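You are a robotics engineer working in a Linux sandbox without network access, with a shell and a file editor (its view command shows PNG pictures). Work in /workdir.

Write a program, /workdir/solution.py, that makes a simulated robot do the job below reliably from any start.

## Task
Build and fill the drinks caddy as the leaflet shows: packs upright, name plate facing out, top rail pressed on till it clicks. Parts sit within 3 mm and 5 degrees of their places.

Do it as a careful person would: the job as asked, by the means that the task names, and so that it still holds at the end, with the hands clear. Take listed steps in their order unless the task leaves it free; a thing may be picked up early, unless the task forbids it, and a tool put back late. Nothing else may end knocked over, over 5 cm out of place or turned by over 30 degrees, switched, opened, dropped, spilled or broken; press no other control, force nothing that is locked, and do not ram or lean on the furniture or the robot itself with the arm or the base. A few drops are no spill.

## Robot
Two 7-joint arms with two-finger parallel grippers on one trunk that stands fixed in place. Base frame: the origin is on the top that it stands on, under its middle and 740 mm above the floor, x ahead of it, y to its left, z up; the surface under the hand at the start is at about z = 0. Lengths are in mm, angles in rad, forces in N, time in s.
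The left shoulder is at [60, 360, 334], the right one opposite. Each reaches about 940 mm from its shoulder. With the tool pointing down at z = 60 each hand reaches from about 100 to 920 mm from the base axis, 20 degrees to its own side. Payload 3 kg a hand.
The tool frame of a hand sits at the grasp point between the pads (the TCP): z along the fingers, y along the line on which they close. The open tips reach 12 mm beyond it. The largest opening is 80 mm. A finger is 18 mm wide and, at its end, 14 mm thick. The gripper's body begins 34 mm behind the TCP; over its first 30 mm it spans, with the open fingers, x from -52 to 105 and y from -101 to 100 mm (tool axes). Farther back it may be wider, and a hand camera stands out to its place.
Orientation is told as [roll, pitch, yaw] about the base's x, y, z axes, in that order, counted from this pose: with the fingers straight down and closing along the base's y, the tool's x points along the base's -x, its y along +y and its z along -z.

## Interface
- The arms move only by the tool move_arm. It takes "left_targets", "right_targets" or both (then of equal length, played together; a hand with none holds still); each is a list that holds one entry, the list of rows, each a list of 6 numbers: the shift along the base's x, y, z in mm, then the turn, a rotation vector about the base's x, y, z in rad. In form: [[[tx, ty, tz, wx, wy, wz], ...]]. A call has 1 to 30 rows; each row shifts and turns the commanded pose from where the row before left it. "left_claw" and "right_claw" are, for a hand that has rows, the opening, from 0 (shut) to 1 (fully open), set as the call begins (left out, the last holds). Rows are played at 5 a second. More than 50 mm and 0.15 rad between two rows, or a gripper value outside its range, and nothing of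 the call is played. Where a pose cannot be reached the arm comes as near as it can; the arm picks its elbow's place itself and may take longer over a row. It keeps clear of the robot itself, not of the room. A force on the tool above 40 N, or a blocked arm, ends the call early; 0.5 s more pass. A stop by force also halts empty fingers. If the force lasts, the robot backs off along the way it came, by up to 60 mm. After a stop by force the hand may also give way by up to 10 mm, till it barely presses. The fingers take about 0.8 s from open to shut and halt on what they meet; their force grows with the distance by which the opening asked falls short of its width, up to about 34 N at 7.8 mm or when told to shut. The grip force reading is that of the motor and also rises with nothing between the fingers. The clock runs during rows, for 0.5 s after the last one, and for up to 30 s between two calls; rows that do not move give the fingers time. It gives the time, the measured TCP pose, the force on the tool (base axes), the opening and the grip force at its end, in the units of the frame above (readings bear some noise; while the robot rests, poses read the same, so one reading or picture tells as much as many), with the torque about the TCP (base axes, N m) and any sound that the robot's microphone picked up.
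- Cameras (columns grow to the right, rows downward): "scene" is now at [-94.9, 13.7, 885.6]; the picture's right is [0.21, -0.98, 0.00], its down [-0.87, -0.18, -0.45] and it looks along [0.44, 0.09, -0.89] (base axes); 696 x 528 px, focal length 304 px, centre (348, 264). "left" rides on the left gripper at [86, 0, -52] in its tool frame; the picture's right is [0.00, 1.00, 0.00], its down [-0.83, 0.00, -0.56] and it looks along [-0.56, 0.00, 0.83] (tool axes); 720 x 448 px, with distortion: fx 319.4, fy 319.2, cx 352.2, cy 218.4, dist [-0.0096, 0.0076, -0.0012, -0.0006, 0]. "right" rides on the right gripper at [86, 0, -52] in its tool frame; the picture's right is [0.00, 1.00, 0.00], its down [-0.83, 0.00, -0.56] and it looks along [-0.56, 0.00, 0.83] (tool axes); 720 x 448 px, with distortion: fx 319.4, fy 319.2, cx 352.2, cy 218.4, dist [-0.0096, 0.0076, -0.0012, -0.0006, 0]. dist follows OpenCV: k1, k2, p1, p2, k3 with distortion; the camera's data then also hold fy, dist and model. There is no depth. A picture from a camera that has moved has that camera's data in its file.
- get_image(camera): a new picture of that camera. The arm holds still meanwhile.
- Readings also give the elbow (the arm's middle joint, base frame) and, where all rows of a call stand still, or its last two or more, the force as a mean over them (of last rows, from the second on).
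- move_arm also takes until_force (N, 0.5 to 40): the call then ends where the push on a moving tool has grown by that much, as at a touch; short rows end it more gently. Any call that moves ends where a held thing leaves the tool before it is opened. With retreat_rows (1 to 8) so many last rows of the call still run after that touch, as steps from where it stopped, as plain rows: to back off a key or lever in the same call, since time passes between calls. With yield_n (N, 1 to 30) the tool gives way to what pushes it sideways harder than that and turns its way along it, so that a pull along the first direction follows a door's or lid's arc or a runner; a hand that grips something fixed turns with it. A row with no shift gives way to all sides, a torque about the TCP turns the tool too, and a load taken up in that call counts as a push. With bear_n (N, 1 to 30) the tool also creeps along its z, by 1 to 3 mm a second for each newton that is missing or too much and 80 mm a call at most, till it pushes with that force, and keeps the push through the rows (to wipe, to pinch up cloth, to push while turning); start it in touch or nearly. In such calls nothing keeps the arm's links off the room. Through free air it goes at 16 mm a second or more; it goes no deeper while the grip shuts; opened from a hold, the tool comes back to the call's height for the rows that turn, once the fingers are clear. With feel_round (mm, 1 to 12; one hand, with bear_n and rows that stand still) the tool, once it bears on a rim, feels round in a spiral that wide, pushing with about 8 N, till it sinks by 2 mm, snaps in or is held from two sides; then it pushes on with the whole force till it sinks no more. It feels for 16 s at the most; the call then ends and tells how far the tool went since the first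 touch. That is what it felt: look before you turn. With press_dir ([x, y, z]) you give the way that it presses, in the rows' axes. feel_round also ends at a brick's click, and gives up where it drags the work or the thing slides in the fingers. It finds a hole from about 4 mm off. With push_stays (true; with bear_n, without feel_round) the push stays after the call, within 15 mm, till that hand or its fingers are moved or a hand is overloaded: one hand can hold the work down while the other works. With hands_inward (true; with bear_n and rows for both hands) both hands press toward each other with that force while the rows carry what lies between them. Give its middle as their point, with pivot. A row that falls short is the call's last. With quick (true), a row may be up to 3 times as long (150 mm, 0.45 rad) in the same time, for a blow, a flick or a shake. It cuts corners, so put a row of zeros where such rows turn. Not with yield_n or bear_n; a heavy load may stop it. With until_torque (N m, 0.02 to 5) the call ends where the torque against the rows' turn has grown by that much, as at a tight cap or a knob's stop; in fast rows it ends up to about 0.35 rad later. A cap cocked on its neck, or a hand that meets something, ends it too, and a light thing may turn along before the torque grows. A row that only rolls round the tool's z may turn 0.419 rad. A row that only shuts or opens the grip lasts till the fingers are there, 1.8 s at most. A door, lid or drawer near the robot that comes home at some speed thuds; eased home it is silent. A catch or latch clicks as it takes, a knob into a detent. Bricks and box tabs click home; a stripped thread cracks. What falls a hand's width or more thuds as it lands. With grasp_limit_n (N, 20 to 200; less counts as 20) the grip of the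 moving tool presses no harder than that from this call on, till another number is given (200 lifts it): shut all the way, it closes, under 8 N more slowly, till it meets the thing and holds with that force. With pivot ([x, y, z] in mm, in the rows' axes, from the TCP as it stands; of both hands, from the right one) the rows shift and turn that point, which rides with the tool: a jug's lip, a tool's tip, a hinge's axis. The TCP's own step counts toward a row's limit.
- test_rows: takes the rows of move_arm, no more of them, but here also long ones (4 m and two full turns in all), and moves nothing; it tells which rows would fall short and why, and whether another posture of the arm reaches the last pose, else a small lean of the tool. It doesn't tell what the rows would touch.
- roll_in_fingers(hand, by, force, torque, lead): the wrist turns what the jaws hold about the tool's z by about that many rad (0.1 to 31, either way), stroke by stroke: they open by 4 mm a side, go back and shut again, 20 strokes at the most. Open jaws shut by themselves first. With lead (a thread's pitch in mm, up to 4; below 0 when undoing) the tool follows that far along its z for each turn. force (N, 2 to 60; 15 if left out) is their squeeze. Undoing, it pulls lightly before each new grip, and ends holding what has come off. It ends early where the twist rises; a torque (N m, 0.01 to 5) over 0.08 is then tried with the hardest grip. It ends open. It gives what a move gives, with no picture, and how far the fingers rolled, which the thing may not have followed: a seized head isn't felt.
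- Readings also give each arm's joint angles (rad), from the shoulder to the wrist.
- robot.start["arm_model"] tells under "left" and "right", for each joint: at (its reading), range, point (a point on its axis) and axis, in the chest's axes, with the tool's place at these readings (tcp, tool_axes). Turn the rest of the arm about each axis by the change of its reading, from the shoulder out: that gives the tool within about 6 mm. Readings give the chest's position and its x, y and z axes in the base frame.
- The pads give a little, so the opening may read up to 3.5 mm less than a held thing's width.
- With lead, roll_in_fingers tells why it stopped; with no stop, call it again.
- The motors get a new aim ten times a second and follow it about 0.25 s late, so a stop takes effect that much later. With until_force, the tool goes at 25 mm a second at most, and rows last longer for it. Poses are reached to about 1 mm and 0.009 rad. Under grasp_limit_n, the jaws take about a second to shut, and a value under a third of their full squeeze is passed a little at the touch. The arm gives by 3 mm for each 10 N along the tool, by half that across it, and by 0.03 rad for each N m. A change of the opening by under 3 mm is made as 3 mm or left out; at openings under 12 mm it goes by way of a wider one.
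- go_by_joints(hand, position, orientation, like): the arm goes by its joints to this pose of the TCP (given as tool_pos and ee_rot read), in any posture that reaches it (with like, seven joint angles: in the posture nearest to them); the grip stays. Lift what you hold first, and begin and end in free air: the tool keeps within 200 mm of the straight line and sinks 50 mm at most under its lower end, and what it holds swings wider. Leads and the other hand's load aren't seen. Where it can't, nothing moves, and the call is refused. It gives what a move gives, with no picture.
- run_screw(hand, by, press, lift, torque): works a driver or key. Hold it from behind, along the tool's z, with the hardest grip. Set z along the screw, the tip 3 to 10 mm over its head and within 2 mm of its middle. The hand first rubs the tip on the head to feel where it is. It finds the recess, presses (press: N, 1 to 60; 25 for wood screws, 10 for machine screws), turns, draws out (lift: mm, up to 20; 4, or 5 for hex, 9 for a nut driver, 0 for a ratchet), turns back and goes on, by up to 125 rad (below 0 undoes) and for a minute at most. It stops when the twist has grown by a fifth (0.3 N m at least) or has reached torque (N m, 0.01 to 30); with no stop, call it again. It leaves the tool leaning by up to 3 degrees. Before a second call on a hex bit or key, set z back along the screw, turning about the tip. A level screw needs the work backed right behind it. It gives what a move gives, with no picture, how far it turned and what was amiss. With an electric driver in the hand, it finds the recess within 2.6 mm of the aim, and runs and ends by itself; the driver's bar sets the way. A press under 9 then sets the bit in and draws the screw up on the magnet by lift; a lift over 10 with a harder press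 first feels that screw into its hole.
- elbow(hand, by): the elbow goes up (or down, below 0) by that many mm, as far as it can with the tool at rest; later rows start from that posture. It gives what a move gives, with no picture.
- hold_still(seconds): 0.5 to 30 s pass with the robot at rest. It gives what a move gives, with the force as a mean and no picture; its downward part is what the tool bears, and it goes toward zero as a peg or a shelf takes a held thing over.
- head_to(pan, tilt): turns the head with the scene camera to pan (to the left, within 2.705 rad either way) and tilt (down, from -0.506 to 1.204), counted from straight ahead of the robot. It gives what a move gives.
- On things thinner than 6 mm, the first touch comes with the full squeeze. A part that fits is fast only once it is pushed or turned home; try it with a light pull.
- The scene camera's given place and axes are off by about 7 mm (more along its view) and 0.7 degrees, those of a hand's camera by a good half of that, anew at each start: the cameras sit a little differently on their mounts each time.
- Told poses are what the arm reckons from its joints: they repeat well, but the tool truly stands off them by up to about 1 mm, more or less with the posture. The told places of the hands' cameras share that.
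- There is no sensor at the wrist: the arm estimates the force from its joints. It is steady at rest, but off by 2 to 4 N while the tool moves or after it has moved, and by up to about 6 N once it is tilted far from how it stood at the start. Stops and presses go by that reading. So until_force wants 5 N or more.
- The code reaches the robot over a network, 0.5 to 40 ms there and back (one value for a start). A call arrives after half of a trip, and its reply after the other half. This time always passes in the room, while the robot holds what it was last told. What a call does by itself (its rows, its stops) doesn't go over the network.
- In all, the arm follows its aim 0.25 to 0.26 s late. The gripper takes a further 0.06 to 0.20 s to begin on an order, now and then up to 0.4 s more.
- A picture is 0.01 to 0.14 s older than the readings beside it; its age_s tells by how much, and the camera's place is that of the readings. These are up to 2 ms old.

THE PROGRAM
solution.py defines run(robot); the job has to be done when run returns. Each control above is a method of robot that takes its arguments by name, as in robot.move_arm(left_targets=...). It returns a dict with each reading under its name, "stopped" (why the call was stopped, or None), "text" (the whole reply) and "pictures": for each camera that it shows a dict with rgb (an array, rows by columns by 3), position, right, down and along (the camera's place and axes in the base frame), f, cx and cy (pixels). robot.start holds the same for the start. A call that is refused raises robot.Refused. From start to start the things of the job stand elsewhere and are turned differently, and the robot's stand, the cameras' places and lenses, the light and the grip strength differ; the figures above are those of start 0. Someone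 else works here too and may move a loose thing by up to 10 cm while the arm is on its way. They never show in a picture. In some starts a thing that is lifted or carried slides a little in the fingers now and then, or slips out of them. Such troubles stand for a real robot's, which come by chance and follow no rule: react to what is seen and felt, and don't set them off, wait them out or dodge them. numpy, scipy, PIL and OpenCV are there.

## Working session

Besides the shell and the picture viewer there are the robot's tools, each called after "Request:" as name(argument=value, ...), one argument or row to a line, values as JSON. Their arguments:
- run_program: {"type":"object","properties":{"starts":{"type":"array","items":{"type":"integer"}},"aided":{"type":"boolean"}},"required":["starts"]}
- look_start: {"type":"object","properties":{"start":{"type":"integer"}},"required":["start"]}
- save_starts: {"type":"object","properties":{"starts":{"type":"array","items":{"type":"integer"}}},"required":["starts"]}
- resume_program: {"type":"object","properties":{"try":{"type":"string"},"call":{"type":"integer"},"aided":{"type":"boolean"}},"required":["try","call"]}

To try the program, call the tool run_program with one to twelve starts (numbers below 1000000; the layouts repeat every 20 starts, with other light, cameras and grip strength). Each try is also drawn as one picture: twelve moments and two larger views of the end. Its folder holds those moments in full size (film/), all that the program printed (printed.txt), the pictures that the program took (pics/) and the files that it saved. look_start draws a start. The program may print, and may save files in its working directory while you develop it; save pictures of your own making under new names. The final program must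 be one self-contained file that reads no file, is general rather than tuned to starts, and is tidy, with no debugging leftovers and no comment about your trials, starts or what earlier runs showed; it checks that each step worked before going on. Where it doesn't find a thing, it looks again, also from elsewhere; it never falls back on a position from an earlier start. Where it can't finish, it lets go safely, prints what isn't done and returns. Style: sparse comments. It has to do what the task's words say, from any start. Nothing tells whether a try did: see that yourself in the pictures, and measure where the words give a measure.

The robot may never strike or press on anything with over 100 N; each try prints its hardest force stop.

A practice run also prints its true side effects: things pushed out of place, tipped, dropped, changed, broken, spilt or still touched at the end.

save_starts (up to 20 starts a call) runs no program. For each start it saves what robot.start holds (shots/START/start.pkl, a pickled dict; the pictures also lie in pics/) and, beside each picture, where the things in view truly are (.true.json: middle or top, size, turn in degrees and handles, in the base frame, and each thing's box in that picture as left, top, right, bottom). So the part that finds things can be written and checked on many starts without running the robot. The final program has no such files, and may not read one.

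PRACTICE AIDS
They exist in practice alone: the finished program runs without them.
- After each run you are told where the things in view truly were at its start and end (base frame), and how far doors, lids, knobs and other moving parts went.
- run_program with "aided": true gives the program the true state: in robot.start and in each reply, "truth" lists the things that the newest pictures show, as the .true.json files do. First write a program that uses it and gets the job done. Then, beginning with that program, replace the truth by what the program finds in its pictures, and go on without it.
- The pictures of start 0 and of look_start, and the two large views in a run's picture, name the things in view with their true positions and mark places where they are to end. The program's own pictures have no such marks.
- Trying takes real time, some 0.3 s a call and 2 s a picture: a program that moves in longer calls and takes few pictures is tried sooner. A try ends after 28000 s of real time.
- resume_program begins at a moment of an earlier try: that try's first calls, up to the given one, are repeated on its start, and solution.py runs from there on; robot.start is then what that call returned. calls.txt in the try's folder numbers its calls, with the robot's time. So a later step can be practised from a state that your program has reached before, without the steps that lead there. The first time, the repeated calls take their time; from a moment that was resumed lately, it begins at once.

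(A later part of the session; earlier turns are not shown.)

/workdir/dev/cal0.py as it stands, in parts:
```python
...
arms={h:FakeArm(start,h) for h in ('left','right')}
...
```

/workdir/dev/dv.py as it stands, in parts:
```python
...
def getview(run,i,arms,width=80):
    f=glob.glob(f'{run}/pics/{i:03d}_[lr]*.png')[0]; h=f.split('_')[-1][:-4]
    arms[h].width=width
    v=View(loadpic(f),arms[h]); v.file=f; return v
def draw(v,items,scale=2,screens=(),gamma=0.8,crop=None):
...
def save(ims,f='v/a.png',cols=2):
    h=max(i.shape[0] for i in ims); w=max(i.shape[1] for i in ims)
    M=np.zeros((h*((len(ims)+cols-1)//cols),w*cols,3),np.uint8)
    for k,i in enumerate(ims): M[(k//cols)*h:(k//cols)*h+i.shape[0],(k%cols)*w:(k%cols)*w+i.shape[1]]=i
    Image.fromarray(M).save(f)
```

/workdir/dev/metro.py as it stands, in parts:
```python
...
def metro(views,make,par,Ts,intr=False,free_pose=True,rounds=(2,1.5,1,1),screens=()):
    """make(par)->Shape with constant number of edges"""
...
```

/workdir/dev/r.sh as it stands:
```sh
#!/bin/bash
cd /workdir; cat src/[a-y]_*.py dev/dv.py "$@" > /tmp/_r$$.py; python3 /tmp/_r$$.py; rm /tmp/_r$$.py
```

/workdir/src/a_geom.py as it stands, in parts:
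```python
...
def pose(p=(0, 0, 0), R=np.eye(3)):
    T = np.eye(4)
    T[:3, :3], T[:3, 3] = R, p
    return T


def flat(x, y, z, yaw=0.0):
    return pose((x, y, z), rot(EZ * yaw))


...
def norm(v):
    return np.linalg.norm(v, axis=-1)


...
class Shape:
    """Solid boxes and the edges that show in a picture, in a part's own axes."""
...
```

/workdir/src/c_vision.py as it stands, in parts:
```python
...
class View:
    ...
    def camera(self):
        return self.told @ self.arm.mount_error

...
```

View /workdir/v/a.png

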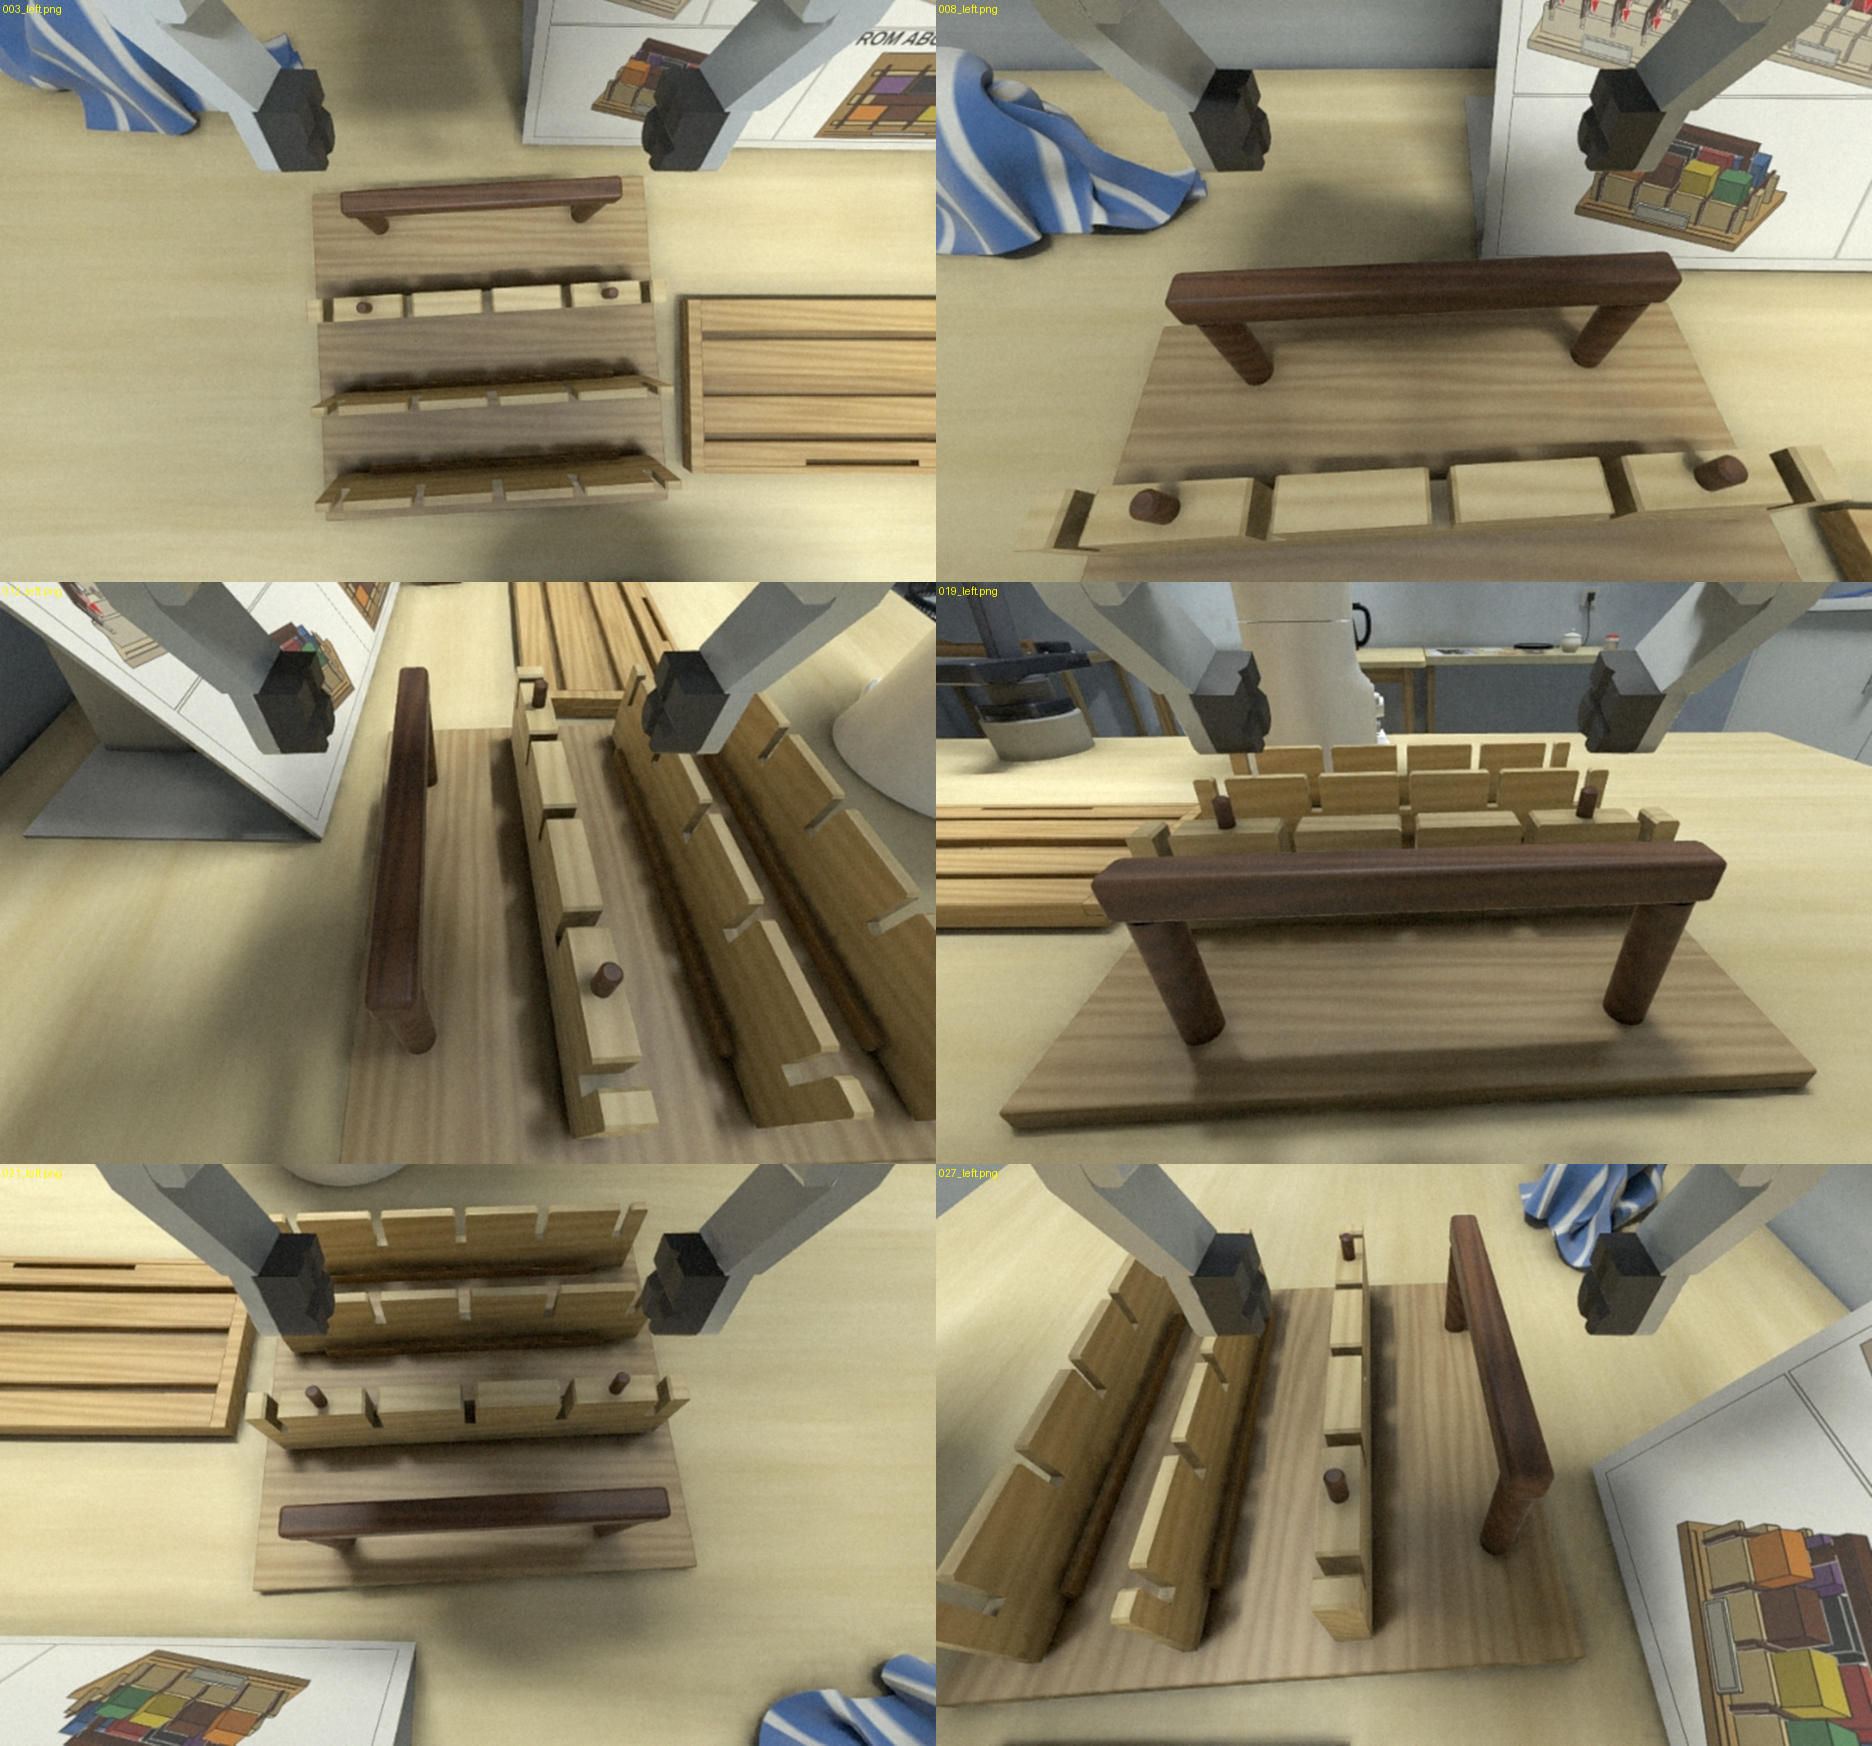

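View /workdir/start0/pics/000_scene.png

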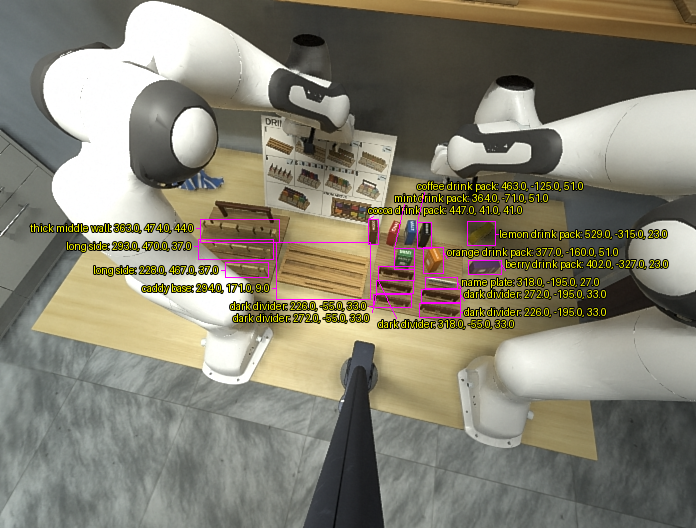

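```bash
cd /workdir && cat > /tmp/z.py <<'E'
from PIL import Image
import numpy as np
def crop(f,box,s):
    im=Image.open(f).convert('RGB').rotate(180).crop(box); im=im.resize((im.width*s,im.height*s),Image.LANCZOS)
    return Image.fromarray((255*(np.array(im)/255.)**0.75).astype(np.uint8))
a=crop('runs/004_start0/pics/019_left.png',(130,110,360,220),4)
b=crop('runs/004_start0/pics/019_left.png',(390,110,620,220),4)
c=crop('runs/004_start0/pics/012_left.png',(420,270,650,448),4)
d=crop('runs/004_start0/pics/027_left.png',(100,220,330,398),4)
M=Image.new('RGB',(1840,1160)); M.paste(a,(0,0)); M.paste(b,(920,0)); M.paste(c,(0,440)); M.paste(d,(920,440)); M.save('v/a.png')
E
python3 /tmp/z.py; python3 dev/mont.py runs/003_start0 54 56 58 60 63 68 -o v/b.png -s 1.3 -g 0.7 -c 2
```

```text
(no output)
```

View /workdir/v/a.png

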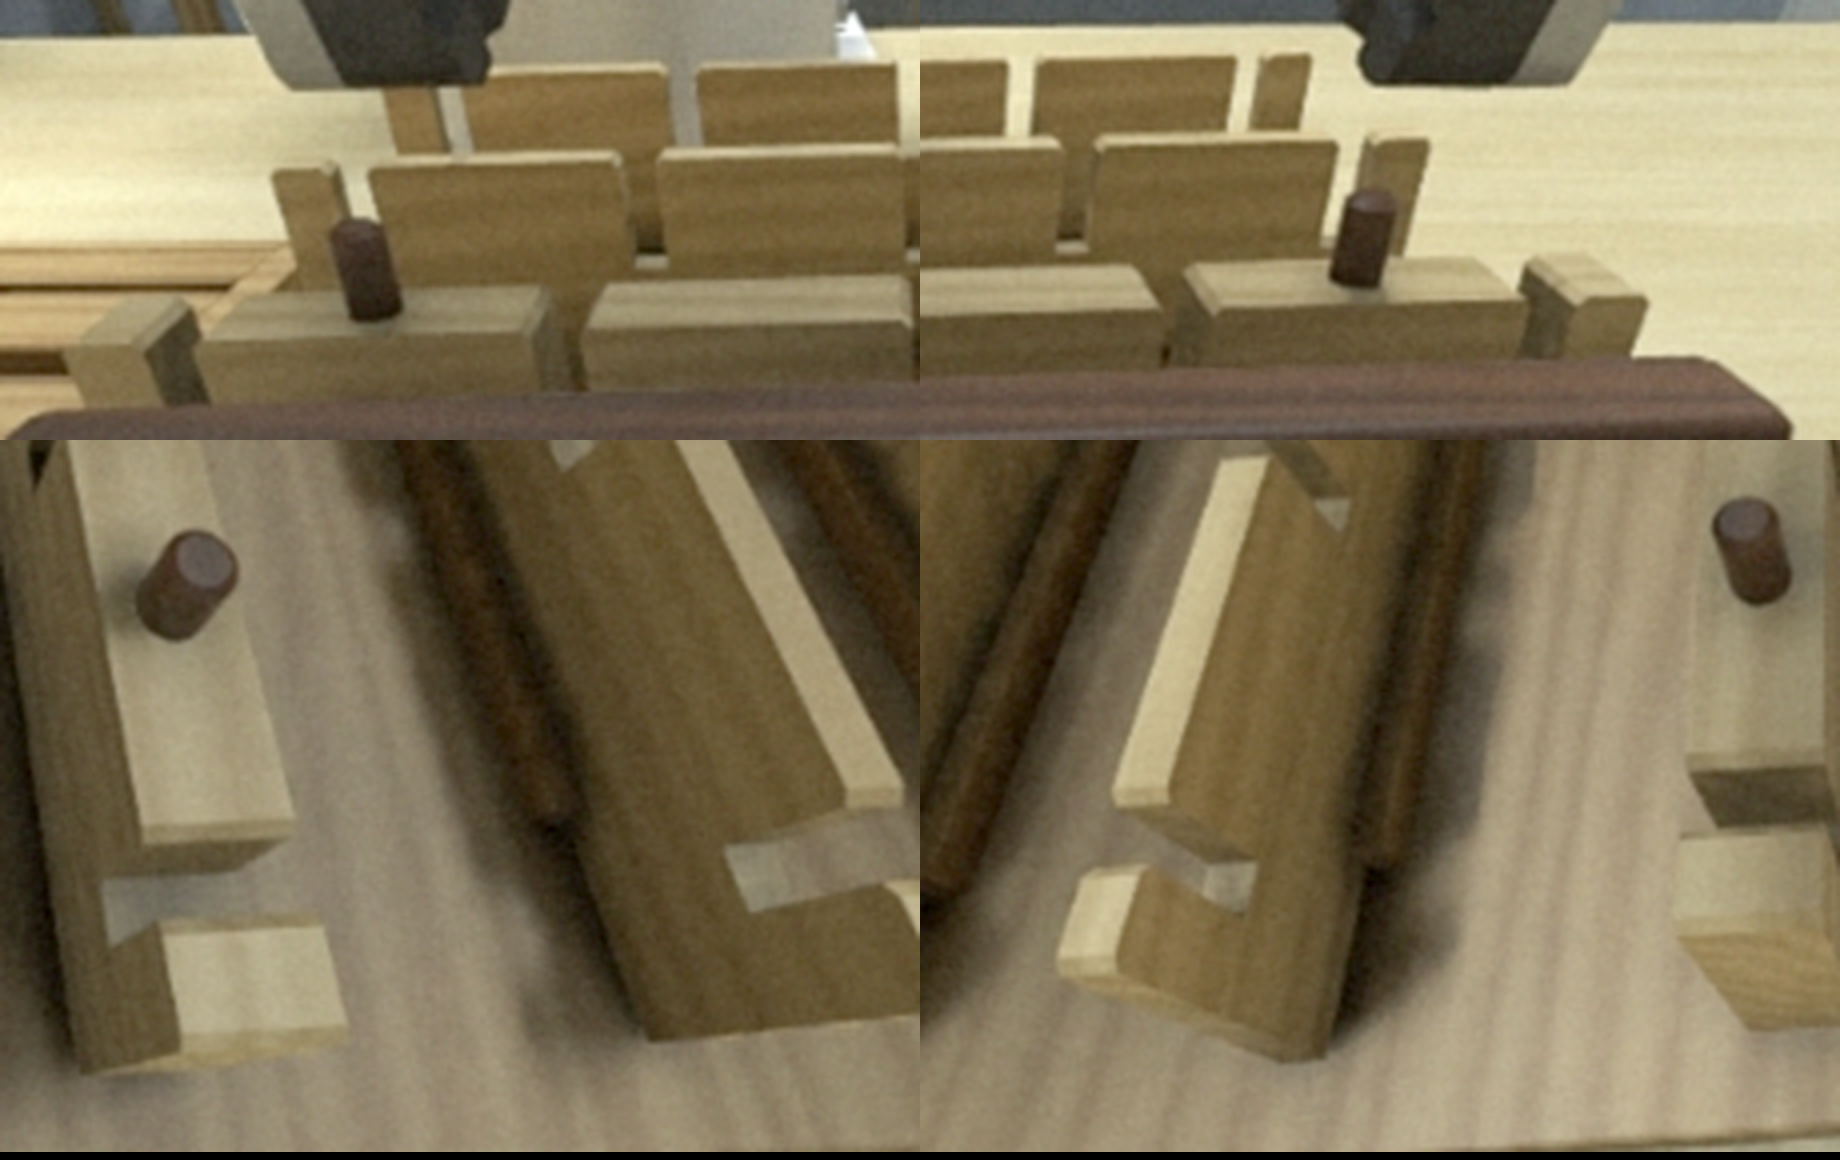

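View /workdir/v/b.png

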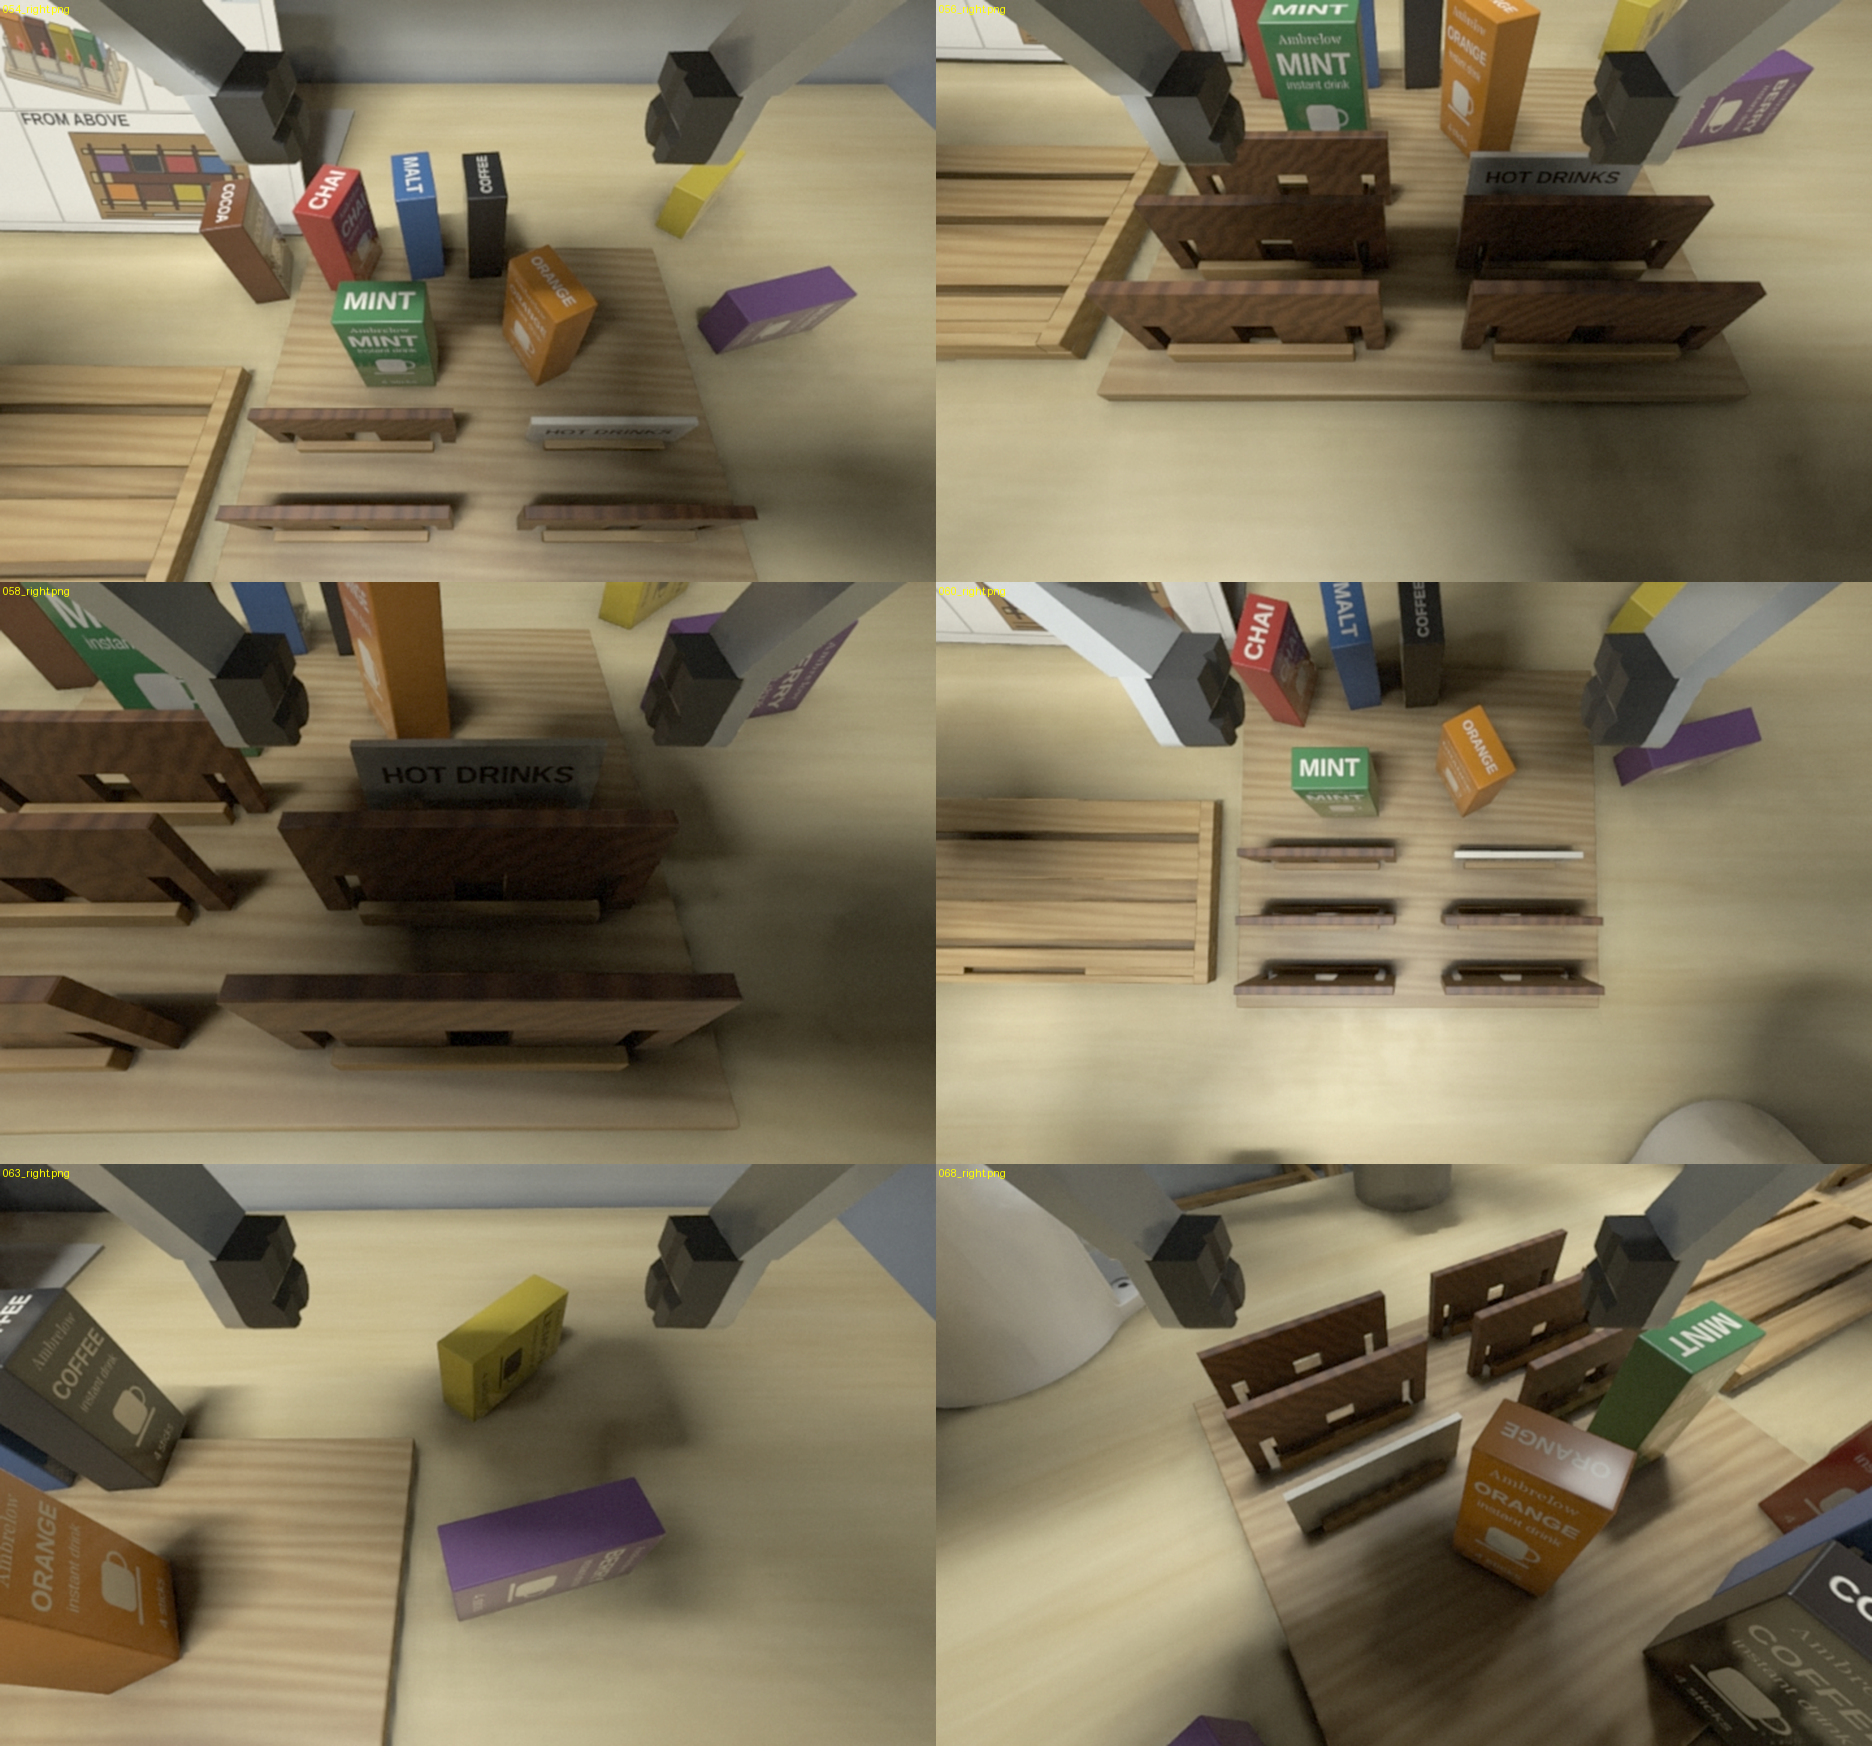

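```bash
cd /workdir && cat > dev/m1.py <<'E'
arms['left'].mount_error=pose((3.5,-.7,-3.3),rot([.001,-.001,.003])); arms['left'].doubt=0
arms['right'].mount_error=pose((-.3,1.2,5.7),rot([.002,0,.002])); arms['right'].doubt=0
vl=[getview('runs/004_start0',i,arms) for i in (3,5,8,10,12,15,17,19,21,25,27)]
def wall(p):
    L,t,h,nw,nd,pitch=p['L'],p['t'],p['h'],p['nw'],p['nd'],p['pitch']
    xs=[-L]+[k*pitch+s*nw for k in range(-2,3) for s in (-1,1)]+[L]
    S=Shape([box((-L,L),(-t,t),(0,h-nd))]+[box((a,b),(-t,t),(h-nd,h)) for a,b in zip(xs[::2],xs[1::2])])
    def E(a,b,f,o,n=1):
        a=np.array(a,float);b=np.array(b,float); c=np.linspace(a,b,n+1)
        S.edges=np.vstack([S.edges]+[np.r_[u,v,f,o,0] for u,v in zip(c,c[1:])])
    for i,(a,b) in enumerate(zip(xs[::2],xs[1::2])):
        for s in (-1,1):
            E((a+2,s*t,h),(b-2,s*t,h),EZ,s*EY,4 if 0<i<5 else 1)
            for x,sx in ((a,-1),(b,1)):
                end=(i==0 and sx<0) or (i==5 and sx>0)
                E((x,s*t,2 if end else h-nd+1),(x,s*t,h-2),s*EY,sx*EX,4 if end else 2)
    for k in range(-2,3):
        for s in (-1,1): E((k*pitch-nw+.7,s*t,h-nd),(k*pitch+nw-.7,s*t,h-nd),EZ,s*EY)
    for s in (-1,1):
        E((s*L,-t+.5,0),(s*L,t-.5,0),-EZ,s*EX)
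        E((-L+1,s*t,0),(-L+20,s*t,0),-EZ,s*EY,2);E((L-20,s*t,0),(L-1,s*t,0),-EZ,s*EY,2)
    return S
Tm=flat(363,474,10,np.radians(-87)); T1=flat(228,467,10,np.radians(-87)); T2=flat(293,470,10,np.radians(-87))
pm=dict(L=127,t=8,h=54,nw=3.75,nd=23,pitch=56); ps=dict(pm,t=3)
scr=[(wall(pm),Tm),(wall(ps),T1),(wall(ps),T2)]
ims=[]
for p,T in ((pm,Tm),(ps,T1),(ps,T2)):
    q,Ts=metro(vl,wall,p,[T]*len(vl),free_pose=False,rounds=(4,3,2,1.5,1,1),screens=scr)
    print(np.mean([t[:3,3] for t in Ts],0))
    if T is not T1: ims+=[draw(vl[k],[(wall(q),Ts[k])],1.3,scr) for k in (4,8,1)]
save(ims)
E
dev/r.sh dev/metro.py dev/m1.py
```

```text
Traceback (most recent call last):
  File "/tmp/_r1713.py", line 341, in <module>
    arms['left'].mount_error=pose((3.5,-.7,-3.3),rot([.001,-.001,.003])); arms['left'].doubt=0
    ^^^^
NameError: name 'arms' is not defined
```

View /workdir/v/a.png

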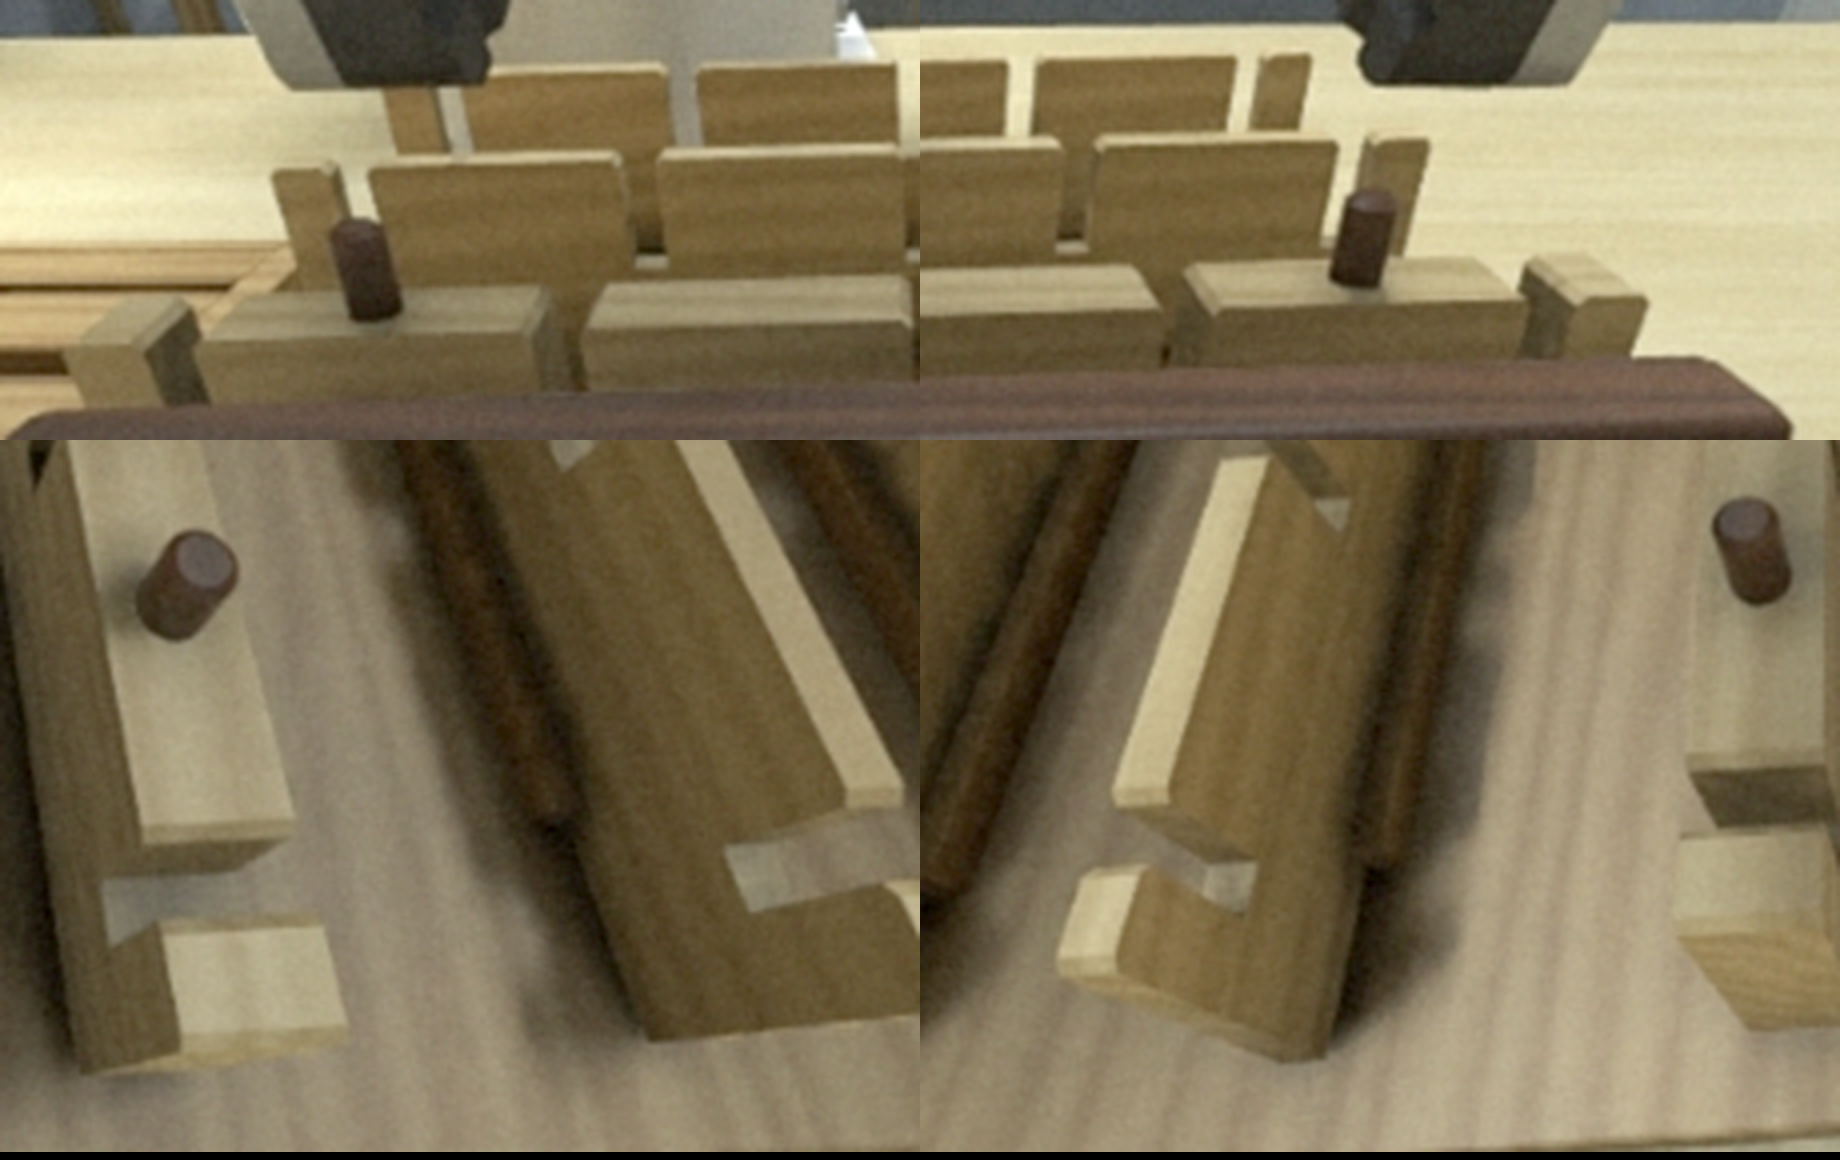

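```bash
cd /workdir && dev/r.sh dev/cal0.py dev/metro.py dev/m1.py
```

```text
[[ -0.     -0.827  -0.562  86.302]
 [  1.     -0.      0.     -0.441]
 [ -0.     -0.562   0.827 -52.4  ]
 [  0.      0.      0.      1.   ]]
[[ -0.001  -0.827  -0.562  85.199]
 [  1.     -0.001  -0.001   0.77 ]
 [ -0.     -0.562   0.827 -52.3  ]
 [  0.      0.      0.      1.   ]]
rms 0.30441983007762796 intr [0. 0. 0. 0.] [0.02 5.   5.   0.02]
L 127.23(0.19)  t 8.10(0.03)  h 53.28(0.40)  nw 3.54(0.07)  nd 22.87(0.28)  pitch 56.12(0.09)
[363.113 473.986   9.573]
rms 0.30673329392491216 intr [0. 0. 0. 0.] [0.02 5.   5.   0.02]
L 127.41(0.20)  t 3.09(0.05)  h 53.40(0.65)  nw 3.59(0.06)  nd 23.20(0.31)  pitch 56.20(0.09)
[227.349 466.904   9.695]
rms 0.2656516316731735 intr [0. 0. 0. 0.] [0.02 5.   5.   0.02]
L 127.32(0.19)  t 3.09(0.04)  h 53.65(0.60)  nw 3.59(0.06)  nd 23.29(0.28)  pitch 56.17(0.08)
[292.65  470.297   9.45 ]
```

```bash
cd /workdir && cat > dev/m2.py <<'E'
arms['left'].mount_error=pose((3.5,-.7,-3.3),rot([.001,-.001,.003])); arms['left'].doubt=0
arms['right'].mount_error=pose((-.3,1.2,5.7),rot([.002,0,.002])); arms['right'].doubt=0
def ray(v,u,w):  # coordinates in the 180-degree-rotated picture
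    uv=np.array([719-u,447-w],float)
    xy=cv2.undistortPoints(uv.reshape(1,1,2),np.array([[v.f[0],0,v.centre[0]],[0,v.f[1],v.centre[1]],[0,0,1]]),v.dist).ravel()
    d=v.camera[:3,:3]@np.r_[xy,1]; return v.camera[:3,3],d/norm(d)
def onz(v,u,w,z):
    o,d=ray(v,u,w); return o+d*(z-o[2])/d[2]
def tri(*rs):
    A=sum(np.eye(3)-np.outer(d,d) for o,d in rs); b=sum((np.eye(3)-np.outer(d,d))@o for o,d in rs); return np.linalg.solve(A,b)
G=lambda i:getview('runs/004_start0',i,arms)
s=1.3
def R(i,x,y,ox=0,oy=0): return ray(G(i),(x-ox)/s,(y-oy)/s)
v3,v8,v12,v19,v21,v27=[G(i) for i in (3,8,12,19,21,27)]
print('tray',[onz(v3,x/s,y/s,10) for x,y in ((312,195),(642,176),(328,520),(667,498))])
print('leg feet v19',[onz(v19,(x-936)/s,(y-582)/s,10) for x,y in ((1203,1044),(1630,1024))])
print('rail top corner',tri(R(19,1117,859,936,582),R(8,1678,262,936,0)))
print('rail top corner',tri(R(21,282,1507,0,1164),R(19,1117,859,936,582),R(3,622,193)))
print('leaflet',onz(v3,523/s,143/s,0),onz(v12,322/s,(840-582)/s,0),onz(v12,23/s,(836-582)/s,0), onz(v27,(1593-936)/s,(1470-1164)/s,0))
def rail(p):
    L,t,z0,z1,px,r=[p[k] for k in ('L','t','z0','z1','px','r')]
    S=Shape([box((-L,L),(-t,t),(z0,z1))])
    def E(a,b,f,o,n=1):
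        a=np.array(a,float);b=np.array(b,float); c=np.linspace(a,b,n+1)
        S.edges=np.vstack([S.edges]+[np.r_[u,v,f,o,0] for u,v in zip(c,c[1:])])
    for s in (-1,1):
        E((-L+3,s*t,z1),(L-3,s*t,z1),EZ,s*EY,16); E((-L+3,s*t,z0),(L-3,s*t,z0),-EZ,s*EY,16)
        E((s*L,-t+2,z1),(s*L,t-2,z1),EZ,s*EX);E((s*L,-t+2,z0),(s*L,t-2,z0),-EZ,s*EX)
        for q in (-1,1): E((s*L,q*t,z0+2),(s*L,q*t,z1-2),s*EX,q*EY)
    return S
import itertools
def post(S,x,r,z0,z1,eye):
    d=eye[:2]-(x,0); D=norm(d); d/=D; n=np.array([-d[1],d[0]]); c=r/D
    for s in (-1,1):
        o=d*c+s*n*np.sqrt(1-c*c); p=np.array([x,0])+r*o
        zs=np.linspace(z0,z1,4)
        S.edges=np.vstack([S.edges]+[np.r_[p,a,p,b,d,0,o,0,0] for a,b in zip(zs,zs[1:])])
vl=[G(i) for i in (3,5,8,10,12,15,17,19,21,25,27)]
Tr=flat(438,478,10,np.radians(-87))
ims=[draw(v,[(rail(dict(L=98,t=8,z0=50,z1=64,px=84,r=7)),Tr)],1.3) for v in (v3,v8,v12,v19,v21,v27)]
save(ims)
E
dev/r.sh dev/cal0.py dev/metro.py dev/m2.py
```

```text
[[ -0.     -0.827  -0.562  86.302]
 [  1.     -0.      0.     -0.441]
 [ -0.     -0.562   0.827 -52.4  ]
 [  0.      0.      0.      1.   ]]
[[ -0.001  -0.827  -0.562  85.199]
 [  1.     -0.001  -0.001   0.77 ]
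 [ -0.     -0.562   0.827 -52.3  ]
 [  0.      0.      0.      1.   ]]
tray [array([453.821, 619.581,  10.   ]), array([468.107, 341.898,  10.   ]), array([186.275, 604.358,  10.   ]), array([201.564, 327.781,  10.   ])]
leg feet v19 [array([445.957, 396.641,  10.   ]), array([437.467, 560.069,  10.   ])]
rail top corner [436.172 386.84   85.418]
rail top corner [432.324 384.857  82.687]
leaflet [501.107 440.657   0.   ] [501.766 439.819   0.   ] [694.759 436.708   0.   ] [502.598 441.233   0.   ]
```

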